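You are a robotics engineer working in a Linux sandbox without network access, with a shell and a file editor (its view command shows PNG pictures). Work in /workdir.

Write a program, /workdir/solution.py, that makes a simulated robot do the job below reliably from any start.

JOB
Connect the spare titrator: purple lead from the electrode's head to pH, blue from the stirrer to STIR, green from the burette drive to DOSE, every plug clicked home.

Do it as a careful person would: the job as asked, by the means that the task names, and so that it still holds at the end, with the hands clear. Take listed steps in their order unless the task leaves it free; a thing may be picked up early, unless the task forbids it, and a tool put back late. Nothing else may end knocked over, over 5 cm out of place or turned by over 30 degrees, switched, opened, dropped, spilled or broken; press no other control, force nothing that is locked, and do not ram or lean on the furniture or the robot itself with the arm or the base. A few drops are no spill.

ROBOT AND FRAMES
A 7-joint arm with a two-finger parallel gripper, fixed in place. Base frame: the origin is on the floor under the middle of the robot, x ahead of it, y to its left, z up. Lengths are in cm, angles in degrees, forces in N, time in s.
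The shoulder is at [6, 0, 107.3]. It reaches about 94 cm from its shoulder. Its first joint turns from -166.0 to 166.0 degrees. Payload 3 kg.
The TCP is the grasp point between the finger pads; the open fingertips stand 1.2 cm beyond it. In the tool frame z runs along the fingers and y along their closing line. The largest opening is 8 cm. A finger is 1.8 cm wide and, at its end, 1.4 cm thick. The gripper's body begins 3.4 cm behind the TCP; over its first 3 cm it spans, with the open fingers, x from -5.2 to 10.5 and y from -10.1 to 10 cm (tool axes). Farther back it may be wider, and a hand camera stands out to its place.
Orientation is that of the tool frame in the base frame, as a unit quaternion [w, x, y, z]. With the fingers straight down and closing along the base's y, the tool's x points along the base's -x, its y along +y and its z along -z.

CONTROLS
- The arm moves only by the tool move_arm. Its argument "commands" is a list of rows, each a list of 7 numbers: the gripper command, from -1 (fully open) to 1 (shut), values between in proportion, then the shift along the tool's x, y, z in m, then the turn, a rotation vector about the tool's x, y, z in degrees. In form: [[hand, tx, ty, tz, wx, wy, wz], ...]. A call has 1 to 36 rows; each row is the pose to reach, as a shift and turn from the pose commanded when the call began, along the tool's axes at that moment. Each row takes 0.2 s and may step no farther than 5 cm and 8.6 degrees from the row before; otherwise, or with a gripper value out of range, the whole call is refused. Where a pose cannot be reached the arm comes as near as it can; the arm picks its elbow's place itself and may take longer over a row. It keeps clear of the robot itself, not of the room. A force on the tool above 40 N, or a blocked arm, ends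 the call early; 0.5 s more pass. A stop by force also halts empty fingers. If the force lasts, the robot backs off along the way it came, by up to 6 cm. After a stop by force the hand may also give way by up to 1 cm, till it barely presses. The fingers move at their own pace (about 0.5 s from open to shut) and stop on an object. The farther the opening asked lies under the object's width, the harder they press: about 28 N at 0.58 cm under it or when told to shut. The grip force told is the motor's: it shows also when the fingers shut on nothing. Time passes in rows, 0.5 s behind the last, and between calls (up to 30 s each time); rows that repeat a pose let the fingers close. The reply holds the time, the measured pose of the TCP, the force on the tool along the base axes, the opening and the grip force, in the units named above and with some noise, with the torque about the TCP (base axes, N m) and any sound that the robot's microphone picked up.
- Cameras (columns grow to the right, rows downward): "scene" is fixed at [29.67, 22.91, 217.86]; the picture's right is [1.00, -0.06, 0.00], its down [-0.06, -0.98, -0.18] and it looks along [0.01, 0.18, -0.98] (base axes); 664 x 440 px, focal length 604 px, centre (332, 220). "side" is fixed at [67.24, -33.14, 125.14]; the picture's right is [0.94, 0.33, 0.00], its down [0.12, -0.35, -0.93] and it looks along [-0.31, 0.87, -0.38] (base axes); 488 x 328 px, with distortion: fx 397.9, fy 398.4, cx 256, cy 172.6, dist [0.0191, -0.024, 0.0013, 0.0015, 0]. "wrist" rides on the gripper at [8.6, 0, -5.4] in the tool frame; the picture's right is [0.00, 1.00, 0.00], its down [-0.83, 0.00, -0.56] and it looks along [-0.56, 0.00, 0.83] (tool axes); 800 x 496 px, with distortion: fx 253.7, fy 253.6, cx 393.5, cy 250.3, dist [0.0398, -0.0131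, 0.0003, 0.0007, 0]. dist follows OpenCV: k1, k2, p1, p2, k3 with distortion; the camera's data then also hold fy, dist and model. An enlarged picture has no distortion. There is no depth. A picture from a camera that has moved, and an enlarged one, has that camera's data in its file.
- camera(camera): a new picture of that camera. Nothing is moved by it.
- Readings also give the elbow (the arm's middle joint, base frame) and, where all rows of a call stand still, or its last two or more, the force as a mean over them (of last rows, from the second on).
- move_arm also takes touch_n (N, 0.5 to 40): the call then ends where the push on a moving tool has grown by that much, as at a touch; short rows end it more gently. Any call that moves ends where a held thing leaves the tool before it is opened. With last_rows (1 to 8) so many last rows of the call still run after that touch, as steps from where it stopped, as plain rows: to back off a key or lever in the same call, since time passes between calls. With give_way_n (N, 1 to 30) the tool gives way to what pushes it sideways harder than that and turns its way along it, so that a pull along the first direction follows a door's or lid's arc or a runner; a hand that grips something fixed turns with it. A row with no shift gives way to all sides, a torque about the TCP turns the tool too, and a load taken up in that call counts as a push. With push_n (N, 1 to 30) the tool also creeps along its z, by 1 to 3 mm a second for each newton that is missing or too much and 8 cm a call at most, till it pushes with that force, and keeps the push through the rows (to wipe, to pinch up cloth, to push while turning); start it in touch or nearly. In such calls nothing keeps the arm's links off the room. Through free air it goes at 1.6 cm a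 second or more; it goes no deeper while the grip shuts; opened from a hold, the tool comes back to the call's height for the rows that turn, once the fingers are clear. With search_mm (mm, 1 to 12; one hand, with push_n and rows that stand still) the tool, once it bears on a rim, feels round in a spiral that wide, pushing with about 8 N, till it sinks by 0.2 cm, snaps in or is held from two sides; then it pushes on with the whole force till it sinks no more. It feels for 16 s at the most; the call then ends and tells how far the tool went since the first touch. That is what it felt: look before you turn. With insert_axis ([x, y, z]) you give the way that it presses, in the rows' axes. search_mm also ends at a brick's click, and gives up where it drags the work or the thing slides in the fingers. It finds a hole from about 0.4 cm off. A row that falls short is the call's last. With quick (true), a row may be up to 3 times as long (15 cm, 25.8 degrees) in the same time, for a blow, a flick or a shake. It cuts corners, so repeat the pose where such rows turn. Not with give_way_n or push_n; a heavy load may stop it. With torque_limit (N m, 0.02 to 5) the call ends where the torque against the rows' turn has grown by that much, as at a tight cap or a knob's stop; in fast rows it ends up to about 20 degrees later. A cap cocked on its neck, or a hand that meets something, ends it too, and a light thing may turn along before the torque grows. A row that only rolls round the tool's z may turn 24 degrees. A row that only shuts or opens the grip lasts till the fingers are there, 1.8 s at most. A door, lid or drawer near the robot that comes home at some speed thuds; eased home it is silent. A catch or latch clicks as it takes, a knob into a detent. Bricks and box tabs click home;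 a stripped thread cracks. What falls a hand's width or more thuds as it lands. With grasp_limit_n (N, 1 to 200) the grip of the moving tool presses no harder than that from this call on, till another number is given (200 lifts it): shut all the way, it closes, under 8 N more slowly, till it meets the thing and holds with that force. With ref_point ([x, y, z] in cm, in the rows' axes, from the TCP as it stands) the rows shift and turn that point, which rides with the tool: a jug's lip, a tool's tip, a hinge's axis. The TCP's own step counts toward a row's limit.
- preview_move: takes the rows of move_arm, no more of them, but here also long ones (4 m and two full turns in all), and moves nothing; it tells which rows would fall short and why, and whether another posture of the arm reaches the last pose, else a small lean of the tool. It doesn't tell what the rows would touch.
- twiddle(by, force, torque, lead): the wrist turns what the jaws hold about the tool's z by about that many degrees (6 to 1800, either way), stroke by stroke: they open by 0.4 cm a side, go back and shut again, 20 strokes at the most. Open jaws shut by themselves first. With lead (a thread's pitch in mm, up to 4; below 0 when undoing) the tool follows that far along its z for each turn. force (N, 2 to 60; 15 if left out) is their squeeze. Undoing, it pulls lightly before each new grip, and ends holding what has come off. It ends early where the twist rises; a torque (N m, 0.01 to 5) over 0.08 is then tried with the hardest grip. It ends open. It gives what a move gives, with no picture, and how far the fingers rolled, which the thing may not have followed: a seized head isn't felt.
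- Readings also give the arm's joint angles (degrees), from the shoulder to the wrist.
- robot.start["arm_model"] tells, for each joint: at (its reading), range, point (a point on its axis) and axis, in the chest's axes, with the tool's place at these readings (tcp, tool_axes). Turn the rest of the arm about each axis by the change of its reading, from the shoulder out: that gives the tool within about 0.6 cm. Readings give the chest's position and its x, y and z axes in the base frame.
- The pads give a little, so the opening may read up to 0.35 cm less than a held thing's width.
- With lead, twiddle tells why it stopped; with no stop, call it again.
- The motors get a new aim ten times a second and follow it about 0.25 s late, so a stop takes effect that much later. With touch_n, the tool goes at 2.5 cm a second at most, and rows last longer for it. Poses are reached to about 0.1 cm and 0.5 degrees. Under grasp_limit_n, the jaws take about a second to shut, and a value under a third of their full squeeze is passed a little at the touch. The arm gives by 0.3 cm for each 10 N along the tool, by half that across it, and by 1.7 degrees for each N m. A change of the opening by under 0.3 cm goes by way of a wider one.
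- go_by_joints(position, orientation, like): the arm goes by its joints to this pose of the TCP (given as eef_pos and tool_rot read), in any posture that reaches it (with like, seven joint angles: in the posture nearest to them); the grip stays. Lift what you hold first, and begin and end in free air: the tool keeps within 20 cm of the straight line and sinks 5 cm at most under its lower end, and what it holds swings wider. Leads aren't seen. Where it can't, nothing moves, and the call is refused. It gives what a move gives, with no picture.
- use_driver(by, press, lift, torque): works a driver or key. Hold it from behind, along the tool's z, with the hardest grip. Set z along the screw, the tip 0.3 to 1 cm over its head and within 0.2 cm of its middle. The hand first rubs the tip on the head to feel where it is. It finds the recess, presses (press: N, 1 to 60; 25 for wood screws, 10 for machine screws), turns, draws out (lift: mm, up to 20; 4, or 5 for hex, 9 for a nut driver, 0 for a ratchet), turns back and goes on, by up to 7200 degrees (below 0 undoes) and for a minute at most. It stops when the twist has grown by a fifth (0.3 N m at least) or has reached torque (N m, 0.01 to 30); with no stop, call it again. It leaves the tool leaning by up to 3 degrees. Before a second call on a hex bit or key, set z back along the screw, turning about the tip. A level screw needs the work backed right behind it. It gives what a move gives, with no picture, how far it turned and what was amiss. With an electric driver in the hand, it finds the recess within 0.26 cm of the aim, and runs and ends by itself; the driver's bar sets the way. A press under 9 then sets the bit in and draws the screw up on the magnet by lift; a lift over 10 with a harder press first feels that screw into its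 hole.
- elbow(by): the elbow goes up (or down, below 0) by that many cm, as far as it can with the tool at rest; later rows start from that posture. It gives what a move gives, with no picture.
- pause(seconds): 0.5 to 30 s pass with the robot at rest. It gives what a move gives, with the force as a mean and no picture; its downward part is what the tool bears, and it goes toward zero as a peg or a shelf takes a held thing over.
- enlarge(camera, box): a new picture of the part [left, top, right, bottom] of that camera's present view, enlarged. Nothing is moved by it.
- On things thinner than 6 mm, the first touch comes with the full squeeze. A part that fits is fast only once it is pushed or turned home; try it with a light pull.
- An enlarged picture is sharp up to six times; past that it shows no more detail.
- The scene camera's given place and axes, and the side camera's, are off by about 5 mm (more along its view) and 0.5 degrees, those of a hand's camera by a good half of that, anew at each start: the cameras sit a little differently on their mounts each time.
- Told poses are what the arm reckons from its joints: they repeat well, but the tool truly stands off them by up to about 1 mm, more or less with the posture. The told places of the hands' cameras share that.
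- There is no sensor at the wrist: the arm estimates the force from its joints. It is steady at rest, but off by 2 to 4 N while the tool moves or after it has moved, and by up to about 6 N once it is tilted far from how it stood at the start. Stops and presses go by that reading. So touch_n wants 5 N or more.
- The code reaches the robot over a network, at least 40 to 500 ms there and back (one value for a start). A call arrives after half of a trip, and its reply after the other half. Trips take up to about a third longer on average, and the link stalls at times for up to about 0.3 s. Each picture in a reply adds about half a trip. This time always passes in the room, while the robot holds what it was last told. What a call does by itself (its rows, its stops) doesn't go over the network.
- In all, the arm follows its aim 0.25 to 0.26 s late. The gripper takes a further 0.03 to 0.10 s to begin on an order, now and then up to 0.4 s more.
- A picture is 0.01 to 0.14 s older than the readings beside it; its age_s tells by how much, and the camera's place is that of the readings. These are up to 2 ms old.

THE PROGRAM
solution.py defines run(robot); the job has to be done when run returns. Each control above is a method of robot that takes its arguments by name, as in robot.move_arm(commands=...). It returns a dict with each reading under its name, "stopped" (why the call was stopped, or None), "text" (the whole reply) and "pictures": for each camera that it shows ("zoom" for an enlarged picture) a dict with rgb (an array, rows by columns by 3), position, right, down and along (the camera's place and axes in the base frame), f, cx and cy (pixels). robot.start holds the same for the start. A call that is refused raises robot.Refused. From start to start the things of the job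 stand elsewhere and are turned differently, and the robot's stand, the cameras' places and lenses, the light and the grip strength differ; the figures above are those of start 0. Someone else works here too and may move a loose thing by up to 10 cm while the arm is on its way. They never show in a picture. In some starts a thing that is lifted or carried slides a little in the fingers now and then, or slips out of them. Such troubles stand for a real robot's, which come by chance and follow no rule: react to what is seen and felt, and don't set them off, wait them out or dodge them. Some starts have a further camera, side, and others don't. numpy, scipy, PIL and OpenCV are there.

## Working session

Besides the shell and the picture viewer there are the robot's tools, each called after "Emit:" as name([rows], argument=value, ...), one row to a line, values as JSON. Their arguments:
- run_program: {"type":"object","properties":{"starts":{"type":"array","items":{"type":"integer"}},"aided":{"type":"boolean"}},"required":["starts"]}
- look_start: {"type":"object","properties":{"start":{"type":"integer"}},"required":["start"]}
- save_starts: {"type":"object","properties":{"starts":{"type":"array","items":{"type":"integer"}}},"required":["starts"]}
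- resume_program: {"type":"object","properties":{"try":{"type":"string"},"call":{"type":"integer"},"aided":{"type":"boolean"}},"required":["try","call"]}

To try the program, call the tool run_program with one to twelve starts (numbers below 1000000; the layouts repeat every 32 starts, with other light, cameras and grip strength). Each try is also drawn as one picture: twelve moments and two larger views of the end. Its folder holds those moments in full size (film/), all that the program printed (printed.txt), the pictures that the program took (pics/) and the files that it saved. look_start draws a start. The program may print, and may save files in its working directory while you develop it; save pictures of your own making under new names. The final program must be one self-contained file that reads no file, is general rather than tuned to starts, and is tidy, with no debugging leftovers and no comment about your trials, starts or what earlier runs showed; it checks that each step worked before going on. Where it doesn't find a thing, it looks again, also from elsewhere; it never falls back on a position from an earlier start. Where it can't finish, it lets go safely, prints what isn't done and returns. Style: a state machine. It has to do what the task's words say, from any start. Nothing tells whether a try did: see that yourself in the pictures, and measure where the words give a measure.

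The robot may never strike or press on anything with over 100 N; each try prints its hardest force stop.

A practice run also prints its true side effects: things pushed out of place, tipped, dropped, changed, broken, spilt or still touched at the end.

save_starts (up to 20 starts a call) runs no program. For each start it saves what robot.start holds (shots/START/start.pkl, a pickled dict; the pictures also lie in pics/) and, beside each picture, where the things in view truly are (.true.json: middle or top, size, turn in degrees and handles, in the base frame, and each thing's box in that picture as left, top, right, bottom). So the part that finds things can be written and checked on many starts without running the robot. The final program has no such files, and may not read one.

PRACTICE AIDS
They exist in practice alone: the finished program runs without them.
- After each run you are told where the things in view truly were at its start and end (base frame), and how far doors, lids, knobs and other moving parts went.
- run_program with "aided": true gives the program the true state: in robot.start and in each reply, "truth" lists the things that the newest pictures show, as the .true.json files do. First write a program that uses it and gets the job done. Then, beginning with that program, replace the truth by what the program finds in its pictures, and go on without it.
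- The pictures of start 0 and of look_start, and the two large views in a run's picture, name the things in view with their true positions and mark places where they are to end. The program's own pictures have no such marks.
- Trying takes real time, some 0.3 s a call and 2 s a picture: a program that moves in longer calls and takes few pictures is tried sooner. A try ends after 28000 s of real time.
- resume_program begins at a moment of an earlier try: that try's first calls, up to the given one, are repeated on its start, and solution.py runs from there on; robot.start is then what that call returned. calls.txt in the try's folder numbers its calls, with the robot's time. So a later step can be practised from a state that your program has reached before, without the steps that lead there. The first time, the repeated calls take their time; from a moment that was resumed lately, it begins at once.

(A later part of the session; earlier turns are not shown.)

Emit:
run_program(starts=[122,123,124,125,126,127,128,129])

```text
start 122: the program ran to its end; ended at 317 s after 203 calls; force stops 0; side effects: none; picture: runs/048_start122/film.png
truly, at the start (base frame, cm): green lead middle [40.0, 6.8, 74.3]; green plug middle [38.8, 29.2, 74.6], turned 3.0 degrees; green plug middle [40.9, -15.6, 74.6], turned -177.0 degrees; blue lead middle [46.3, 21.3, 74.3]; blue plug middle [49.1, 43.8, 74.7], turned -8.0 degrees; blue plug middle [43.1, -1.2, 74.7], turned 172.0 degrees; purple lead middle [50.6, 20.9, 74.3]; purple plug middle [53.8, 45.1, 74.7], turned -8.0 degrees; purple plug middle [47.0, -3.3, 74.7], turned 172.0 degrees
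truly, at the end (base frame, cm): green lead middle [42.8, -1.0, 76.7]; green plug middle [53.7, 6.0, 79.1], turned -91.0 degrees; green plug middle [53.7, -11.5, 79.0], turned -90.0 degrees; blue lead middle [45.4, 17.5, 78.3]; blue plug middle [54.0, 33.4, 79.0], turned -88.0 degrees; blue plug middle [54.0, 11.0, 79.0], turned -89.0 degrees; purple lead middle [55.2, 27.1, 86.0]; purple plug middle [60.8, 33.5, 94.5], turned -146.0 degrees; purple plug middle [53.8, 16.0, 79.0], turned -90.0 degrees; green case middle [42.3, -33.0, 74.8], turned -96.0 degrees; tin middle [50.8, -33.0, 74.8], turned -75.0 degrees
truly, parts that move: mailer left inner wall turns from 90 (shut) to 0 (open) degrees: 0 at the start, 0 to 0 on the way, 0 at the end; mailer left wall top turns from 90 (shut) to 0 (open) degrees: 0 at the start, 0 to 0 on the way, 0 at the end; mailer left outer wall turns from 90 (shut) to 0 (open) degrees: 0 at the start, 0 to 0 on the way, 0 at the end; mailer left front ear turns from 90 (shut) to 0 (open) degrees: -0 at the start, -0 to -0 on the way, -0 at the end; mailer left back ear turns from 90 (shut) to 0 (open) degrees: 0 at the start, 0 to 0 on the way, 0 at the end
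 | pH@15 mvp@25 OK | head@51 mvp@62 OK(#88 short;JOINTS) | rrer@92 mvb@102 OK | STIR@127 OK | rive@148 OK | DOSE@169 OK END cpu 18 MB 426 plugged [1, 1, 1, 1, 1, 1]

start 123: the program ran to its end; ended at 320 s after 220 calls; force stops 0; side effects: none; picture: runs/048_start123/film.png
truly, at the start (base frame, cm): green lead middle [55.1, 2.3, 74.3]; green plug middle [55.6, 24.7, 74.6], turned -1.0 degrees; green plug middle [54.8, -20.2, 74.6], turned -179.0 degrees; blue lead middle [55.2, 13.0, 74.4]; blue plug middle [50.9, 35.2, 74.7], turned 8.0 degrees; blue plug middle [57.7, -9.5, 74.7], turned 180.0 degrees; purple lead middle [63.9, 12.8, 74.3]; purple plug middle [63.4, 37.3, 74.7], turned 0.0 degrees; purple plug middle [63.8, -11.7, 74.7], turned -180.0 degrees
truly, at the end (base frame, cm): green lead middle [58.6, -4.7, 76.3]; green plug middle [68.8, 1.0, 79.0], turned -90.0 degrees; green plug middle [68.7, -16.5, 79.0], turned -90.0 degrees; blue lead middle [59.2, 14.6, 76.4]; blue plug middle [69.0, 28.5, 79.0], turned -90.0 degrees; blue plug middle [69.0, 6.0, 79.0], turned -90.0 degrees; purple lead middle [69.4, 21.4, 86.6]; purple plug middle [75.8, 28.5, 94.5], turned 108.0 degrees; purple plug middle [68.7, 11.0, 78.9], turned -90.0 degrees; green case middle [57.3, -38.0, 74.8], turned -96.0 degrees; tin middle [65.8, -38.0, 74.8], turned -75.0 degrees
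truly, parts that move: mailer left inner wall turns from 90 (shut) to 0 (open) degrees: 0 at the start, 0 to 0 on the way, 0 at the end; mailer left wall top turns from 90 (shut) to 0 (open) degrees: 0 at the start, 0 to 0 on the way, 0 at the end; mailer left outer wall turns from 90 (shut) to 0 (open) degrees: 0 at the start, 0 to 0 on the way, 0 at the end; mailer left front ear turns from 90 (shut) to 0 (open) degrees: -0 at the start, -0 to -0 on the way, -0 at the end; mailer left back ear turns from 90 (shut) to 0 (open) degrees: 0 at the start, 0 to 0 on the way, 0 at the end
 | pH@15 mvb@25 mvp@40 OK | head@68 rakp@70 mvp@85 OK | rrer@113 OK | STIR@133 OK | rive@154 OK | DOSE@174 loc mea gra lif car(#185 the held thing left the tool; the commanded pose is now the me) OK END cpu 20 MB 426 plugged [1, 1, 1, 1, 1, 1]

start 124: the program ran to its end; ended at 315 s after 225 calls; force stops 0; side effects: none; picture: runs/048_start124/film.png
truly, at the start (base frame, cm): green lead middle [54.5, 16.2, 74.3]; green plug middle [53.4, 38.6, 74.6], turned 2.0 degrees; green plug middle [55.3, -6.2, 74.6], turned -178.0 degrees; blue lead middle [59.8, 26.9, 74.4]; blue plug middle [55.8, 49.1, 74.7], turned 8.0 degrees; blue plug middle [68.7, 6.5, 74.7], turned -140.0 degrees; purple lead middle [61.9, 11.3, 74.3]; purple plug middle [61.9, 35.7, 74.7], turned 0.0 degrees; purple plug middle [60.5, -13.1, 74.7], turned 178.0 degrees
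truly, at the end (base frame, cm): green lead middle [57.4, 2.1, 76.5]; green plug middle [68.8, 11.0, 79.0], turned -90.0 degrees; green plug middle [68.7, -6.5, 79.0], turned -90.0 degrees; blue lead middle [61.2, 26.1, 77.1]; blue plug middle [69.0, 38.5, 79.0], turned 88.0 degrees; blue plug middle [69.0, 16.0, 79.0], turned 91.0 degrees; purple lead middle [69.5, 31.5, 84.6]; purple plug middle [75.8, 38.5, 94.5], turned -19.0 degrees; purple plug middle [68.7, 21.0, 79.0], turned -90.0 degrees; green case middle [57.3, -28.0, 74.8], turned -96.0 degrees; tin middle [65.8, -28.0, 74.8], turned -75.0 degrees
truly, parts that move: mailer left inner wall turns from 90 (shut) to 0 (open) degrees: 0 at the start, 0 to 0 on the way, 0 at the end; mailer left wall top turns from 90 (shut) to 0 (open) degrees: 0 at the start, 0 to 0 on the way, 0 at the end; mailer left outer wall turns from 90 (shut) to 0 (open) degrees: 0 at the start, 0 to 0 on the way, 0 at the end; mailer left back ear turns from 90 (shut) to 0 (open) degrees: 0 at the start, 0 to 0 on the way, 0 at the end; mailer left front ear turns from 90 (shut) to 0 (open) degrees: -0 at the start, -0 to -0 on the way, -0 at the end
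 | pH@15 mvp@25 loc mea gra(#35 short;JOINTS) lif car aim INS rel che | head@55 OK | rrer@78 OK | STIR@98 mvb@109 OK | rive@134 OK | DOSE@155 loc mea gra lif car aim putg@168 layg@168 loc mea gra lif car aim putg@186 layg@186 OK END cpu 21 MB 426 plugged [1, 1, 1, 1, 1, 1]

start 125: the program ran to its end; ended at 498 s after 313 calls; force stops 0; side effects: leads greena on the floor; leads greenb on the floor; picture: runs/048_start125/film.png
truly, at the start (base frame, cm): green lead middle [24.6, 37.0, 74.3]; green plug middle [7.5, 51.6, 74.6], turned 49.0 degrees; green plug middle [41.5, 22.2, 74.6], turned -131.0 degrees; blue lead middle [16.4, 52.6, 74.3]; blue plug middle [-1.3, 66.5, 74.7], turned 51.0 degrees; blue plug middle [32.9, 37.6, 74.7], turned -143.0 degrees; purple lead middle [25.9, 46.2, 74.4]; purple plug middle [6.6, 59.2, 74.7], turned 78.0 degrees; purple plug middle [44.1, 30.3, 74.7], turned -125.0 degrees; head thumb nut middle [-6.2, 70.9, 74.8], turned -45.0 degrees; square titrant bottle middle [0.6, 76.2, 78.4], turned -45.0 degrees; head thumb nut middle [-10.4, 75.2, 74.8], turned -45.0 degrees
truly, at the end (base frame, cm): green lead middle [36.9, 8.8, 0.3]; green plug middle [39.9, -9.4, 0.6], turned 159.0 degrees; green plug middle [19.3, 16.4, 0.6], turned 89.0 degrees; blue lead middle [19.6, 52.5, 77.1]; blue plug middle [18.0, 65.4, 79.0], turned -45.0 degrees; blue plug middle [33.9, 49.5, 79.0], turned 135.0 degrees; purple lead middle [22.8, 60.3, 84.8]; purple plug middle [22.8, 70.2, 94.5], turned -94.0 degrees; purple plug middle [30.2, 52.9, 79.0], turned -45.0 degrees; green case middle [56.8, 10.1, 74.8], turned -51.0 degrees; tin middle [62.8, 16.1, 74.8], turned -30.0 degrees
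truly, parts that move: mailer left inner wall turns from 90 (shut) to 0 (open) degrees: 0 at the start, 0 to 0 on the way, 0 at the end; mailer left wall top turns from 90 (shut) to 0 (open) degrees: 0 at the start, 0 to 0 on the way, 0 at the end
Not done: the green lead isn't home in the burette drive.
Not done: the green lead isn't home in DOSE.
 | pH@15 mvg@25 OK | head@50 mvp@60 loc mea gra lif car aim ins rel che | head@91 loc unw(JOINTS) loc tow@103 loc tow@121(#124 touch) rakp@131 loc mea gra(thud, thud, thud) lif layp@146 loc | head@151 loc mea gra lif car aim ins(#168 touch) bac car aim INS rel che | rrer@181 OK | STIR@202 OK | rive@222 loc | DOSE@232 loc | rive@242 loc | DOSE@252 loc ins che che che che ins | rive@272 loc | DOSE@282 loc | rive@292 loc | DOSE@302 loc ins fin rep cpu 48 MB 426 plugged [1, 1, 1, 1, 0, 0]

start 126: the program ran to its end; ended at 273 s after 191 calls; force stops 0; side effects: none; picture: runs/048_start126/film.png
truly, at the start (base frame, cm): green lead middle [59.6, 9.0, 74.3]; green plug middle [58.6, 31.4, 74.6], turned 2.0 degrees; green plug middle [60.3, -13.5, 74.6], turned -178.0 degrees; blue lead middle [64.4, 15.9, 74.3]; blue plug middle [62.3, 38.5, 74.7], turned 5.0 degrees; blue plug middle [66.0, -6.7, 74.7], turned -175.0 degrees; purple lead middle [70.9, 6.1, 74.3]; purple plug middle [68.7, 30.5, 74.7], turned 5.0 degrees; purple plug middle [72.7, -18.3, 74.7], turned -175.0 degrees
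truly, at the end (base frame, cm): green lead middle [63.5, 0.1, 76.3]; green plug middle [73.7, 6.0, 78.9], turned -90.0 degrees; green plug middle [73.7, -11.5, 79.0], turned -90.0 degrees; blue lead middle [64.4, 19.2, 76.6]; blue plug middle [74.0, 33.4, 79.0], turned -89.0 degrees; blue plug middle [74.0, 11.0, 79.0], turned -90.0 degrees; purple lead middle [75.6, 28.4, 85.6]; purple plug middle [80.9, 33.5, 94.5], turned 23.0 degrees; purple plug middle [73.7, 16.0, 78.9], turned -90.0 degrees; green case middle [62.3, -33.0, 74.8], turned -96.0 degrees; tin middle [70.8, -33.0, 74.8], turned -75.0 degrees
truly, parts that move: mailer left inner wall turns from 90 (shut) to 0 (open) degrees: 0 at the start, 0 to 0 on the way, 0 at the end; mailer left wall top turns from 90 (shut) to 0 (open) degrees: 0 at the start, 0 to 0 on the way, 0 at the end; mailer left outer wall turns from 90 (shut) to 0 (open) degrees: 0 at the start, 0 to 0 on the way, 0 at the end; mailer left back ear turns from 90 (shut) to 0 (open) degrees: 0 at the start, 0 to 0 on the way, 0 at the end; mailer left front ear turns from 90 (shut) to 0 (open) degrees: -0 at the start, -0 to -0 on the way, -0 at the end
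 | pH@15 rakp@17 mvp@32 OK | head@58 OK regp@85 ins rel che | rrer@96 OK | STIR@116 OK | rive@137 OK | DOSE@158 OK END cpu 18 MB 426 plugged [1, 1, 1, 1, 1, 1]

start 127: the program ran to its end; ended at 241 s after 170 calls; force stops 0; side effects: none; picture: runs/048_start127/film.png
truly, at the start (base frame, cm): green lead middle [57.2, -2.6, 74.3]; green plug middle [54.4, 19.7, 74.6], turned 5.0 degrees; green plug middle [59.9, -24.9, 74.6], turned -173.0 degrees; blue lead middle [57.9, 8.5, 74.3]; blue plug middle [56.8, 31.2, 74.7], turned 2.0 degrees; blue plug middle [57.8, -14.2, 74.7], turned 176.0 degrees; purple lead middle [62.9, 2.1, 74.3]; purple plug middle [61.0, 26.5, 74.7], turned 4.0 degrees; purple plug middle [64.3, -22.3, 74.7], turned -176.0 degrees; square titrant bottle middle [64.3, 43.5, 78.4], turned -90.0 degrees; head thumb nut middle [55.8, 44.5, 74.8], turned -90.0 degrees; head thumb nut middle [55.8, 50.5, 74.8], turned -90.0 degrees
truly, at the end (base frame, cm): green lead middle [58.5, -9.9, 76.3]; green plug middle [68.8, -4.0, 79.0], turned -90.0 degrees; green plug middle [68.7, -21.5, 79.0], turned -90.0 degrees; blue lead middle [59.3, 9.1, 76.8]; blue plug middle [69.0, 23.5, 79.0], turned -89.0 degrees; blue plug middle [69.0, 1.0, 79.0], turned -90.0 degrees; purple lead middle [70.5, 17.7, 85.9]; purple plug middle [75.8, 23.5, 94.5], turned -114.0 degrees; purple plug middle [68.8, 6.0, 79.0], turned -90.0 degrees; green case middle [57.3, -43.0, 74.8], turned -96.0 degrees
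truly, parts that move: mailer left inner wall turns from 90 (shut) to 0 (open) degrees: 0 at the start, 0 to 0 on the way, 0 at the end; mailer left wall top turns from 90 (shut) to 0 (open) degrees: 0 at the start, 0 to 0 on the way, 0 at the end; mailer left outer wall turns from 90 (shut) to 0 (open) degrees: 0 at the start, 0 to 0 on the way, 0 at the end; mailer left back ear turns from 90 (shut) to 0 (open) degrees: 0 at the start, 0 to 0 on the way, 0 at the end
 | pH@15 mvp@25 OK | head@51 OK | rrer@74 OK | STIR@94 OK | rive@115 OK | DOSE@136 OK END cpu 16 MB 426 plugged [1, 1, 1, 1, 1, 1]

start 128: the program ran to its end; ended at 307 s after 204 calls; force stops 1, the hardest at 40 N; side effects: none; picture: runs/048_start128/film.png
truly, at the start (base frame, cm): green lead middle [39.6, 42.4, 74.3]; green plug middle [22.2, 56.5, 74.6], turned 50.0 degrees; green plug middle [56.8, 27.9, 74.6], turned -130.0 degrees; blue lead middle [33.4, 53.9, 74.3]; blue plug middle [18.0, 70.3, 74.7], turned 47.0 degrees; blue plug middle [48.7, 37.3, 74.7], turned -137.0 degrees; purple lead middle [35.6, 51.5, 74.4]; purple plug middle [15.6, 65.4, 74.7], turned 46.0 degrees; purple plug middle [55.8, 37.7, 74.7], turned -125.0 degrees
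truly, at the end (base frame, cm): green lead middle [44.7, 38.2, 76.4]; green plug middle [47.9, 49.3, 79.0], turned -45.0 degrees; green plug middle [60.3, 36.9, 79.0], turned -46.0 degrees; blue lead middle [31.5, 52.2, 76.4]; blue plug middle [28.6, 68.9, 79.0], turned -45.0 degrees; blue plug middle [44.5, 53.0, 79.0], turned -45.0 degrees; purple lead middle [33.7, 64.4, 86.7]; purple plug middle [33.5, 73.7, 94.5], turned -153.0 degrees; purple plug middle [40.9, 56.4, 79.0], turned -44.0 degrees; green case middle [67.4, 13.6, 74.8], turned -51.0 degrees; tin middle [73.4, 19.7, 74.8], turned -30.0 degrees
truly, parts that move: mailer left inner wall turns from 90 (shut) to 0 (open) degrees: 0 at the start, 0 to 0 on the way, 0 at the end; mailer left wall top turns from 90 (shut) to 0 (open) degrees: 0 at the start, 0 to 0 on the way, 0 at the end; mailer left outer wall turns from 90 (shut) to 0 (open) degrees: 0 at the start, 0 to 0 on the way, 0 at the end; mailer left back ear turns from 90 (shut) to 0 (open) degrees: 0 at the start, 0 to 0 on the way, 0 at the end
 | pH@15 loc mea gra(#24 limit at 40 N) lif layb@25 rakp@32 mvp@47 OK | head@72 OK | rrer@95 mvb@105 OK | STIR@130 OK | rive@150 OK | DOSE@170 OK END cpu 19 MB 426 plugged [1, 1, 1, 1, 1, 1]

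start 129: the program ran to its end; ended at 309 s after 213 calls; force stops 0; side effects: none; picture: runs/048_start129/film.png
truly, at the start (base frame, cm): green lead middle [29.4, 43.1, 74.3]; green plug middle [12.5, 57.9, 74.6], turned 48.0 degrees; green plug middle [46.0, 27.9, 74.6], turned -132.0 degrees; blue lead middle [27.7, 56.7, 74.3]; blue plug middle [12.3, 73.2, 74.7], turned 41.0 degrees; blue plug middle [41.2, 38.8, 74.7], turned -154.0 degrees; purple lead middle [33.4, 41.7, 74.5]; purple plug middle [18.2, 59.5, 74.7], turned 17.0 degrees; purple plug middle [53.1, 27.9, 74.7], turned -129.0 degrees
truly, at the end (base frame, cm): green lead middle [38.0, 38.7, 76.5]; green plug middle [40.8, 49.3, 79.0], turned -45.0 degrees; green plug middle [53.2, 36.9, 79.0], turned -46.0 degrees; blue lead middle [23.5, 52.3, 76.6]; blue plug middle [21.6, 68.9, 79.0], turned -45.0 degrees; blue plug middle [37.5, 53.0, 79.0], turned -45.0 degrees; purple lead middle [25.8, 65.8, 85.3]; purple plug middle [26.4, 73.8, 94.5], turned 66.0 degrees; purple plug middle [33.8, 56.4, 79.0], turned -45.0 degrees; green case middle [60.3, 13.6, 74.8], turned -51.0 degrees; tin middle [66.3, 19.7, 74.8], turned -30.0 degrees
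truly, parts that move: mailer left inner wall turns from 90 (shut) to 0 (open) degrees: 0 at the start, 0 to 0 on the way, 0 at the end; mailer left wall top turns from 90 (shut) to 0 (open) degrees: 0 at the start, 0 to 0 on the way, 0 at the end; mailer left outer wall turns from 90 (shut) to 0 (open) degrees: 0 at the start, 0 to 0 on the way, 0 at the end; mailer left back ear turns from 90 (shut) to 0 (open) degrees: 0 at the start, 0 to 0 on the way, 0 at the end; mailer left front ear turns from 90 (shut) to 0 (open) degrees: -0 at the start, -0 to -0 on the way, -0 at the end
 | pH@15 mvp@25 OK | head@51 OK | rrer@74 rakb@76 mvb@91 OK | STIR@116 OK | rive@137 OK | DOSE@157 loc mea gra lif car aim putg@170 layg@170 loc mea OK END cpu 21 MB 426 plugged [1, 1, 1, 1, 1, 1]
```

```bash
cd /workdir && ls && wc -l src/* && cat dev/tr.sh && ls tries 2>/dev/null | tail -20
```

```text
__pycache__
dev
old
pics
runs
shots
solution.py
src
start0
view
  101 src/10_base.py
  168 src/20_view.py
   48 src/30_pads.py
  100 src/40_sockets.py
  228 src/50_plugs.py
  217 src/60_bench.py
  283 src/65_hand.py
  112 src/70_arm.py
  500 src/80_job.py
 1757 total
#!/bin/bash
# usage: tr.sh run from to
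awk -v a=$2 -v b=$3 '{ if (match($0,/[#@][0-9]+/)) n=substr($0,RSTART+1,RLENGTH-1)+0; if (n>=a && n<=b) print }' /workdir/runs/$1/trace.txt | cut -c1-${4:-150}
```

```bash
cd /workdir && cat src/80_job.py
```

```text
# ---------------------------------------------------------------- the job

LOOKOUT_HEIGHT, CARRY_HEIGHT, HOIST_HEIGHT = 27.0, 15.0, 33.0
AIM = Pose([-2.3, 0, 4.2])         # where a held plug waits, seen from its socket, so that both show clearly
TRIES_PER_TURN, ROUNDS = 8, 2      # the two sockets of a lead get two turns each in a round
TRIES_PER_SOCKET = 2 * TRIES_PER_TURN
MOST_REFUSALS = 4
SWIVELS = (0, 40, -40)             # the postures that are tried, by how far the elbow stands to the side
HOME_GAPS = (0.095, 0.135, 0.175)  # the widest seen gap that counts as none: at first, and after each further push


class Job:
    """The state machine. Each state is a method that returns the next one."""

    def __init__(self, robot):
        self.arm = Arm(robot)
        self.titrator = self.bench = None
        self.socket = None                            # the socket in hand
        self.view, self.plugs = None, []              # the last look over the bench, and the loose plugs in it
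        self.plug = None                              # the plug in hand
        self.taboo = None                             # if it is only to be moved: the cells where it mustn't be laid
        self.close_view = None                        # the close look down on it
        self.held = None                              # the held plug's pose in the tool frame
        self.stroke = None                            # the stroke for raking or towing a cable
        self.mouth = self.home = None                 # the socket as seen from close by; the hand with the plug in it
        self.raked, self.last_try = [], 0             # where this turn's rakes began; the try with which it ends
        self.fumbles, self.misses = 0, 0              # failed grasps in this turn; failed pushes with this grasp
        self.rounds, self.refusals, self.swivels = 1, 0, itertools.cycle(SWIVELS)
        self.unchecked, self.inspected = [], False    # sockets to be looked at; whether nothing changed since all were

    def run(self):
        state = self.search
        while state:
            try:
                state = state()
            except self.arm.robot.Refused as refusal:
                print("A call was refused:", refusal)
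                self.refusals += 1
                state = self.report if state == self.finish else self.recover

    # -- helpers

    def travel(self, goal, floor):
        """Takes the hand to a pose, round whatever stands in the way and in whichever posture reaches it."""
        arm, bench = self.arm, self.bench
        points = hand_points(arm.asked_opening)
        if self.held:
            points = np.vstack([points, self.held([[1.5, 0, 0], [0, 0, -0.8]])])
        for swivel in (*SWIVELS, None):
            if arm.move(*plan_route(bench, arm.tool, goal, points, floor)):
                return True
            if arm.stopped or swivel is None:
                return False
            self.change_posture(swivel)

    def change_posture(self, swivel):
        """Backs the hand out into free air and gives the arm another posture there."""
        arm, bench = self.arm, self.bench
        for axis, least in ((UP, 9), (-bench.frame.R[:, 0], 15), (UP, 22)):
            arm.move(arm.tool.shifted(max(least - np.dot(arm.tool.p - bench.frame.p, axis), 0) * axis))
        arm.change_posture(hand_at(bench.frame, 16, 0.7 * bench.side(arm.tool), 24 if self.held else 30, 0), swivel)

    def go_to_lookout(self, side, out=10.0):
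        self.travel(hand_at(self.bench.frame, out, side, LOOKOUT_HEIGHT, 0), LOOKOUT_HEIGHT - 3)

    def holds_plug(self):
        return abs(self.arm.opening - SHAPES[self.plug.colour].width + 0.03) < 0.17

    def has_grip(self):
        """Whether the plug in hand is held well enough: squarely for its socket, or anyhow if it is only moved."""
        return self.holds_plug() if self.taboo is None else self.arm.opening > 0.5

    def way_left(self):
        """How far the hand still has to go along the socket to bring its plug home."""
        return np.dot(self.home.p - self.arm.tool.p, self.mouth.R[:, 0])

    def let_go(self):
        self.arm.set_opening(min(max(SHAPES[self.plug.colour].width, self.arm.opening) + 1.5, 8))
        self.held = None

    def come_over(self, pose, floor):
        """Brings the hand close over a pose, keeping off the devices on the way down."""
        return self.travel(pose.shifted(2.5 * UP - self.bench.frame.R[:, 0]), floor)

    def twin(self, socket):
        """The socket for the other end of the same lead."""
        return next(other for other in self.bench.sockets if other.colour == socket.colour and other is not socket)

    def open_sockets(self):
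        """The sockets that are still to be tried. An upright one has to wait for its lead's other end."""
        return [socket for socket in self.bench.sockets if not socket.plugged and socket.tries < TRIES_PER_SOCKET
                and (self.twin(socket).plugged or not socket.upright)]

    def plug_for(self, socket):
        """The loose plug that serves a socket, or None. A lead's left end serves its left socket."""
        bench, twin = self.bench, self.twin(socket)
        plugs = sorted((p for p in self.plugs if p.colour == socket.colour), key=lambda p: bench.side(p.pose))
        left = bench.side(socket.pose) > bench.side(twin.pose)
        if len(plugs) == 2:
            return plugs[int(left)]
        return plugs[0] if plugs and (twin.plugged or (bench.heading(plugs[0].pose) > 0) == left) else None

    def others(self):
        return [plug for plug in self.plugs if plug is not self.plug]

    def grip(self, margin, cables=None, way=None):
        """How to take the plug in hand, for its socket or to move it; in the given way, if there is one."""
        ways = [way] if way else ways_to_plug_in(self.socket.lean) if self.taboo is None else WAYS_TO_MOVE
        return plan_grip(self.bench, self.bench.heights(margin, self.others()), self.plug, ways, cables)

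    def spot(self, held):
        return plan_spot(self.bench, self.view, self.plug, self.others(), self.taboo, held)

    def tow_of(self, colour, lead):
        """How to tow a traced lead, or None; also while the lead in hand can still be anchored by its other end."""
        twin = self.twin(self.socket)
        if twin in self.open_sockets() and twin.tries < TRIES_PER_TURN:
            return None
        anchored = any(socket.plugged for socket in self.bench.sockets if socket.colour == colour)
        return plan_tow(self.bench, self.view, colour, lead, self.plugs, anchored)

    def draw_out(self):
        """The state that moves the plug in hand by its cable, or None. Raking goes first, until it has failed twice."""
        bench, view, plug = self.bench, self.view, self.plug
        rakes = [(self.rake, partial(plan_rake, bench, view, plug, self.others(), self.raked, margin))
                 for margin in (0.15, -0.15)]
        lead = bench.trace_lead(view, plug.colour, plug.pose, LEAD_LENGTH)
        tows = [(self.tow, partial(self.tow_of, plug.colour, lead))]
        for state, plan in rakes + tows if len(self.raked) < 2 else tows + rakes:
            self.stroke = plan()
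            if self.stroke:
                return state
        return None

    def lead_from_twin(self, socket):
        """A socket's lead as far as it can be followed from its other plug, beginning where it is lost."""
        twin = self.twin(socket)
        plug = twin if twin.plugged and not twin.upright else self.plug_for(twin)
        return self.bench.trace_lead(self.view, socket.colour, plug.pose, LEAD_LENGTH)[::-1] if plug else []

    def can_shift(self, plug, taboo):
        """Whether a plug can be picked up and laid on a better spot; makes it the plug in hand."""
        self.plug, self.taboo = plug, taboo
        grip = self.grip(0.3)
        return bool(grip and self.spot(grip.pose.inverse() * grip.aligned))

    def make_room(self, plug, taboo):
        """The state that brings a plug out to where it can be taken, or first another out of its way; or None."""
        chart, zone = self.bench.chart, elbow_room(self.bench, plug)
        if self.can_shift(plug, taboo):
            return self.measure
        for other in self.others():
            further_out = self.bench.out(other.middle) > self.bench.out(plug.middle)
            state = further_out and zone[chart.cells(other.middle)] and self.make_room(other, chart.grown(zone, 2))
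            if state:
                return state
        self.plug = plug
        return self.draw_out()

    def gap(self, socket):
        """The gap between a socket and its plug, as seen from where the hand is; None where no plug is seen."""
        view = self.arm.zoom(socket.pose(PLUG_ENDS), 1.0)
        mouth = refit_socket(view, socket)
        plug = fit_seated_plug(view, socket.colour, mouth)
        return plug and -mouth.local(plug.p)[0] - SHAPES[socket.colour].bevel / 2

    # -- states

    def search(self):
        """Looks round from high up for the titrator's row of sockets."""
        arm, height = self.arm, self.arm.tool.p[2]
        for bearing, reach, lean in ((20, 42, 5), (0, 48, 15), (45, 48, 15), (-30, 46, 10), (75, 46, 10),
                                     (20, 55, 0), (20, 35, 25), (-60, 46, 10)):
            arm.move(Pose([0, 0, height], level_axes(bearing)) * Pose([reach, 0, 0], hand_axes(lean)))
            view = arm.look()
            learn_optics(view)
            self.titrator = find_titrator(view)
            if self.titrator:
                return self.survey
        return self.finish

    def survey(self):
        """Measures the devices, the electrode's head and the bench from several sides."""
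        arm, frame = self.arm, self.titrator.shifted(-SOCKET_HEIGHT * UP)
        for shift in (0, -5, 4):
            views = []
            for side, heading in ((-14, -10), (14, 10)):
                arm.move(hand_at(frame, 10, side + shift, LOOKOUT_HEIGHT, 0, heading))
                views.append(arm.look())
            faces = {"titrator": self.titrator, "stirrer": find_device(views, self.titrator, "blue"),
                     "drive": find_device(views, self.titrator, "green")}
            head = faces["stirrer"] and find_head(views[-1], faces["stirrer"])
            if not (head and faces["drive"]):
                continue
            heads = [arm.zoom(head([1, 0, 0]), 2.5)]
            arm.move(hand_at(frame, 7, frame.local(head.p)[1] + 9 + shift / 2, LOOKOUT_HEIGHT - 3, 0, -35))
            views.append(arm.look())
            heads.append(arm.zoom(head([1, 0, 0]), 2.5))
            arm.move(hand_at(frame, 14, 12, 22, 12), hand_at(frame, 12, shift / 2, 13, 22))
            close = [arm.look()] + [arm.zoom(face([[0, y, 0] for y in FACES[name].values()]), 3.0)
                                    for name, face in faces.items()]
            faces, seen = fit_faces(views + close, faces)
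            head = fit_head(heads, head)
            if head and min(seen.values()) >= 2:
                self.bench = Bench(faces, head, views)
                return self.choose
            arm.move(hand_at(frame, 12, 0, LOOKOUT_HEIGHT, 0))
        return self.finish

    def choose(self):
        """Takes up the first lead that still has an open socket; where one end is stuck, the other gets a turn."""
        if self.arm.heard("pop"):
            self.unchecked = [socket for socket in self.bench.sockets if socket.plugged]
        if self.unchecked:
            return self.check
        if not self.open_sockets():
            return self.inspect
        turn = lambda socket: socket.tries // TRIES_PER_TURN
        self.socket = min(self.open_sockets(), key=lambda socket: (list(HUES).index(socket.colour), turn(socket)))
        self.last_try, self.raked, self.fumbles = (turn(self.socket) + 1) * TRIES_PER_TURN, [], 0
        return self.locate

    def locate(self):
        """Looks for the socket's plug, from as many places as it takes, and sees what has to be done to take it."""
        bench, socket = self.bench, self.socket
        if self.arm.cramped:
            return self.unwind
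        if socket.tries >= self.last_try:
            return self.choose
        socket.tries += 1
        here, followed, blind_tow = np.clip(bench.side(self.arm.tool), -14, 14), 0, None
        for side in [here] + sorted((-26, -9, 9, 28), key=lambda side: abs(side - here)):
            self.go_to_lookout(side)
            self.view = self.arm.look()
            bench.note_clutter(self.view)
            self.plugs = [plug for colour in HUES for plug in bench.find_plugs(self.view, colour)]
            wanted = self.plug_for(socket)
            for plug in self.plugs:
                at_edge = bench.inland[bench.chart.cells(plug.middle)] < SAFE_INLAND
                if at_edge and plug is not wanted and socket.tries < 4 and self.can_shift(plug, ~bench.top):
                    return self.measure
            if wanted:
                self.plug, self.taboo = wanted, None
                state = self.measure if self.grip(0.3) else self.make_room(wanted, bench.chart.around(wanted.middle, 2))
                if state:
                    return state
                continue
            lead = self.lead_from_twin(socket)
            stroke = len(lead) > followed and self.tow_of(socket.colour, lead)
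            if stroke:
                followed, blind_tow = len(lead), stroke
        if blind_tow:
            self.stroke, socket.tries = blind_tow, socket.tries + 1
            return self.tow
        socket.tries = self.last_try
        return self.choose

    def unwind(self):
        """Takes up another posture, where the last one didn't let the hand reach a pose."""
        self.change_posture(next(self.swivels))
        return self.locate

    def rake(self):
        """Draws a lead away from the devices with the fingertips, to make room for the hand."""
        arm = self.arm
        arm.asked_opening, start, end, wary = self.stroke
        self.raked.append(start)
        if self.come_over(start, 20):
            if arm.lower(start):
                arm.drag(start, end, wary)
            arm.move(arm.tool * Pose([-0.3, 0, -0.5]), arm.tool.shifted(5 * UP))
        return self.locate

    def tow(self):
        """Pinches a plug's cable and draws the plug out from where the fingers can't get at it."""
        arm = self.arm
        arm.asked_opening, start, end, wary = self.stroke
        if self.come_over(start, 0):
            arm.lower(start)
            arm.set_opening(0.0)
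            arm.drag(start.shifted(TOW_LIFT * UP), end.shifted(TOW_LIFT * UP), wary)
            arm.move(arm.tool.shifted((0.5 - TOW_LIFT) * UP), step=1.0)
            arm.set_opening(TOW_RELEASE)
            arm.move(arm.tool.shifted(5 * UP))
        return self.locate

    def measure(self):
        """Looks down on the plug from close by, to see where it lies now and whether it lies free."""
        arm, bench, plug, grip = self.arm, self.bench, self.plug, self.grip(0.3)
        arm.asked_opening = grip.opening
        over = Pose(plug.middle + 19 * UP, level_axes(grip.aligned.heading) @ hand_axes(5))
        if not self.travel(over.shifted(max(6 - bench.out(over.p), 0) * -bench.frame.R[:, 0]), 22):
            return self.locate
        self.close_view = arm.zoom(plug.pose(PLUG_ENDS), 2.0)
        plug.pose, seen = fit_lying_plug([self.close_view], plug.colour, plug.pose)
        if seen < 0.35:
            return self.locate
        if self.taboo is None and (lies_covered(self.close_view, plug.colour, plug.pose) or not self.grip(0.15)):
            if not self.can_shift(plug, bench.chart.around(plug.middle, 3.3)):
                self.taboo = None
        return self.grasp

    def grasp(self):
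        """Comes down over the plug, sees from behind how high and level it lies, and takes it."""
        arm, plug = self.arm, self.plug
        cables = self.bench.cables(self.close_view, plug)
        grip = self.grip(0.15, cables)
        if not grip:
            return self.draw_out() or self.locate
        arm.asked_opening = grip.opening
        if not self.come_over(grip.pose, 0):
            return self.locate
        views = [self.close_view, arm.zoom(plug.pose(PLUG_ENDS), 2.0)]
        for fit in (fit_lying_plug, fit_raised_plug):
            pose, seen = fit(views, plug.colour, plug.pose)
            if seen > 0.5:
                plug.pose = pose
                grip = self.grip(-0.15, cables, grip.way) or grip
                break
        arm.asked_opening = grip.opening
        if not arm.lower(grip.pose):
            return self.fumble
        arm.set_opening(0.0)
        if not self.has_grip():
            return self.fumble
        crosswise = arm.opening > SHAPES[plug.colour].width + 1.0
        self.held, self.misses = arm.tool.inverse() * (plug.pose if crosswise else grip.aligned), 0
        if self.taboo is None:
            pitch = np.degrees(np.arctan2(-self.held.R[2, 0], self.held.R[0, 0]))
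            self.held = Pose(self.held.p * [1, 0, 1], rotation([0, pitch, 0]))
        return self.lift

    def lift(self):
        """Lifts the plug over the other leads, and makes sure that it has come along."""
        self.arm.move(self.arm.tool.shifted(2 * UP), step=1.0)
        if not self.has_grip():
            return self.fumble
        return self.carry if self.taboo is None else self.lay_down

    def fumble(self):
        """Lets go after a failed grasp. After every second one, the plug is moved by its cable."""
        self.let_go()
        self.arm.move(self.arm.tool.shifted(5 * UP))
        self.fumbles += 1
        return (self.fumbles % 2 == 0 and self.draw_out()) or self.locate

    def lay_down(self):
        """Lays the held plug on a better spot, or back where it was."""
        arm, goal = self.arm, (self.spot(self.held) or self.plug.pose) * self.held.inverse()
        if self.travel(goal.shifted(2 * UP), 0):
            arm.lower(goal.shifted(0.1 * UP))
        self.let_go()
        arm.move(arm.tool.shifted(5 * UP), step=1.5)
        return self.locate

    def carry(self):
        """Brings the plug before its socket; one for the electrode goes high first, so that other leads slide off."""
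        arm, bench = self.arm, self.bench
        if self.socket.upright and arm.tool.p[2] < bench.frame.p[2] + CARRY_HEIGHT:
            side = bench.side(self.socket.pose) / 2
            self.travel(hand_at(bench.frame, 12, side, HOIST_HEIGHT, self.socket.lean, bench.heading(arm.tool)), 0)
        arrived = self.travel(self.socket.pose * AIM * self.held.inverse(), CARRY_HEIGHT)
        if not self.holds_plug():
            self.let_go()
            return self.locate
        return self.aim if arrived else self.put_down

    def aim(self):
        """Sees how the plug now sits in the fingers, and sets its pin before the hole."""
        arm, socket = self.arm, self.socket
        plug = arm.tool * self.held
        plug = fit_held_plug(arm.zoom(plug([[0, 0, 0], BODY_REAR]), 1.5), socket.colour, plug) or plug
        self.held, self.mouth = arm.tool.inverse() * plug, refit_socket(arm.zoom(socket.pose.p, 1.8), socket)
        for tilt, room in ((0, 0.4), (2, 0.4), (4, 0.15)):
            home = self.mouth * Pose([0, 0, 0], level_axes(0, -tilt)) * self.held.inverse()
            if socket.lean < 29 or self.mouth.local(home(HAND_FRONT))[:, 0].max() < -room:
                break
        else:
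            return self.put_down
        self.home = home
        arm.heard("snap")
        before = home.shifted(-(SHAPES[socket.colour].pin + 0.35) * self.mouth.R[:, 0])
        arm.move(before.shifted(-0.5 * self.mouth.R[:, 0]), before, step=1.5)
        if not self.holds_plug():
            self.let_go()
            return self.locate
        return self.insert if arm.reached(before, 0.45) else self.back_off

    def insert(self):
        """Slides the pin in, feeling for the hole if it meets the rim, and pushes the plug until it clicks."""
        arm, axis, pin = self.arm, self.mouth.R[:, 0], SHAPES[self.socket.colour].pin
        if self.way_left() > 0.7:
            arm.move(arm.tool.shifted((self.way_left() - 0.55) * axis), step=0.25, touch_n=9)
        if self.holds_plug() and self.way_left() > pin - 0.2:
            arm.feel_in(axis, 20, 4 + 2 * self.misses)
        if self.holds_plug() and self.way_left() < pin - 0.2 and "snap" not in arm.sounds:
            arm.press(arm.tool.shifted((self.way_left() + 0.8) * axis), 22 + 4 * self.misses, 0.12)
        if arm.heard("snap") or self.way_left() < 0.45 or not self.holds_plug():
            return self.release
        return self.back_off

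    def back_off(self):
        """Draws a plug that didn't go in away from its socket, to aim it anew or else to take it anew."""
        arm, pin = self.arm, SHAPES[self.socket.colour].pin
        arm.move(arm.tool.shifted(min(self.way_left() - pin - 1.0, 0) * self.mouth.R[:, 0]), step=0.3)
        if arm.cramped:
            self.change_posture(next(self.swivels))
        self.misses += 1
        return self.carry if self.misses < 3 else self.put_down

    def release(self):
        """Lets go of the plug and draws the fingers off it."""
        self.let_go()
        self.arm.move(self.arm.tool.shifted(self.socket.pose.R @ [-0.5, 0, 5.5]))
        self.socket.plugged, self.inspected = True, False
        self.unchecked = [self.socket]
        return self.choose

    def check(self):
        """Looks across a socket, from further places if need be, to see that its plug is in and leaves no gap."""
        bench = self.bench
        socket = self.socket = self.unchecked.pop(0)
        side, gaps = bench.side(socket.pose), []
        away = 1.0 if side > 12 else -1.0
        for shift in (0, 2, -2) if socket.upright else (9 * away, -7 * away, 0):
            self.go_to_lookout(side + shift, 10.0 if socket.upright else 4.0)
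            gap = self.gap(socket)
            gaps += [] if gap is None else [gap]
            if gaps and np.median(gaps) < HOME_GAPS[min(socket.pushes, len(HOME_GAPS) - 1)]:
                return self.choose
        socket.plugged = False
        if not gaps:
            return self.choose
        self.plug = Loose(socket.colour, socket.pose * Pose([-np.median(gaps), 0, 0]))
        return self.regrip

    def regrip(self):
        """Takes hold of a plug that sticks in its socket without being home."""
        arm, socket = self.arm, self.socket
        socket.tries += 3
        pose = grasp_of(self.plug.pose, socket.colour, socket.lean + 2, GRASP_BACK + 0.1)
        arm.asked_opening = SHAPES[socket.colour].width + 1.5
        if socket.tries < TRIES_PER_SOCKET and self.travel(pose.shifted(socket.pose.R @ [-0.5, 0, 5.5]), 22):
            arm.move(pose, step=0.6, touch_n=10)
            arm.set_opening(0.0)
            if not self.holds_plug():
                return self.release
            socket.pushes += 1
            self.held = arm.tool.inverse() * self.plug.pose
            self.mouth, self.home, self.misses = socket.pose, socket.pose * self.held.inverse(), 0
            return self.insert
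        return self.choose

    def put_down(self):
        """Has a plug that must be taken anew laid before its socket."""
        bench = self.bench
        self.plug.pose, self.taboo = bench.frame * Pose([-8, bench.side(self.socket.pose), 0.65]), ~bench.top
        return self.lay_down

    def inspect(self):
        """Has every plug looked at once more, since the last one was handled."""
        if self.inspected:
            if self.rounds == ROUNDS or all(socket.plugged for socket in self.bench.sockets):
                return self.finish
            self.rounds += 1
            for socket in self.bench.sockets:
                socket.tries = 0
            return self.choose
        self.inspected = True
        plugged = [socket for socket in self.bench.sockets if socket.plugged]
        self.unchecked = sorted(plugged, key=lambda socket: self.bench.side(socket.pose))
        return self.choose

    def recover(self):
        """Goes on after a refused call, first laying down what is held."""
        if self.bench is None or self.refusals > MOST_REFUSALS:
            return self.finish
        return self.put_down if self.held else self.choose

    def finish(self):
        """Leaves the hand empty and clear of everything."""
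        if self.held:
            self.let_go()
        if self.bench:
            self.go_to_lookout(-8)
        return self.report

    def report(self):
        """Tells what isn't done."""
        if self.bench is None:
            print("Not done: the devices and their sockets weren't found, so no lead is connected.")
            return None
        for socket in self.bench.sockets:
            if not socket.plugged:
                print(f"Not done: the {socket.colour} lead isn't home in {socket.name}.")
        return None


def run(robot):
    Job(robot).run()
```

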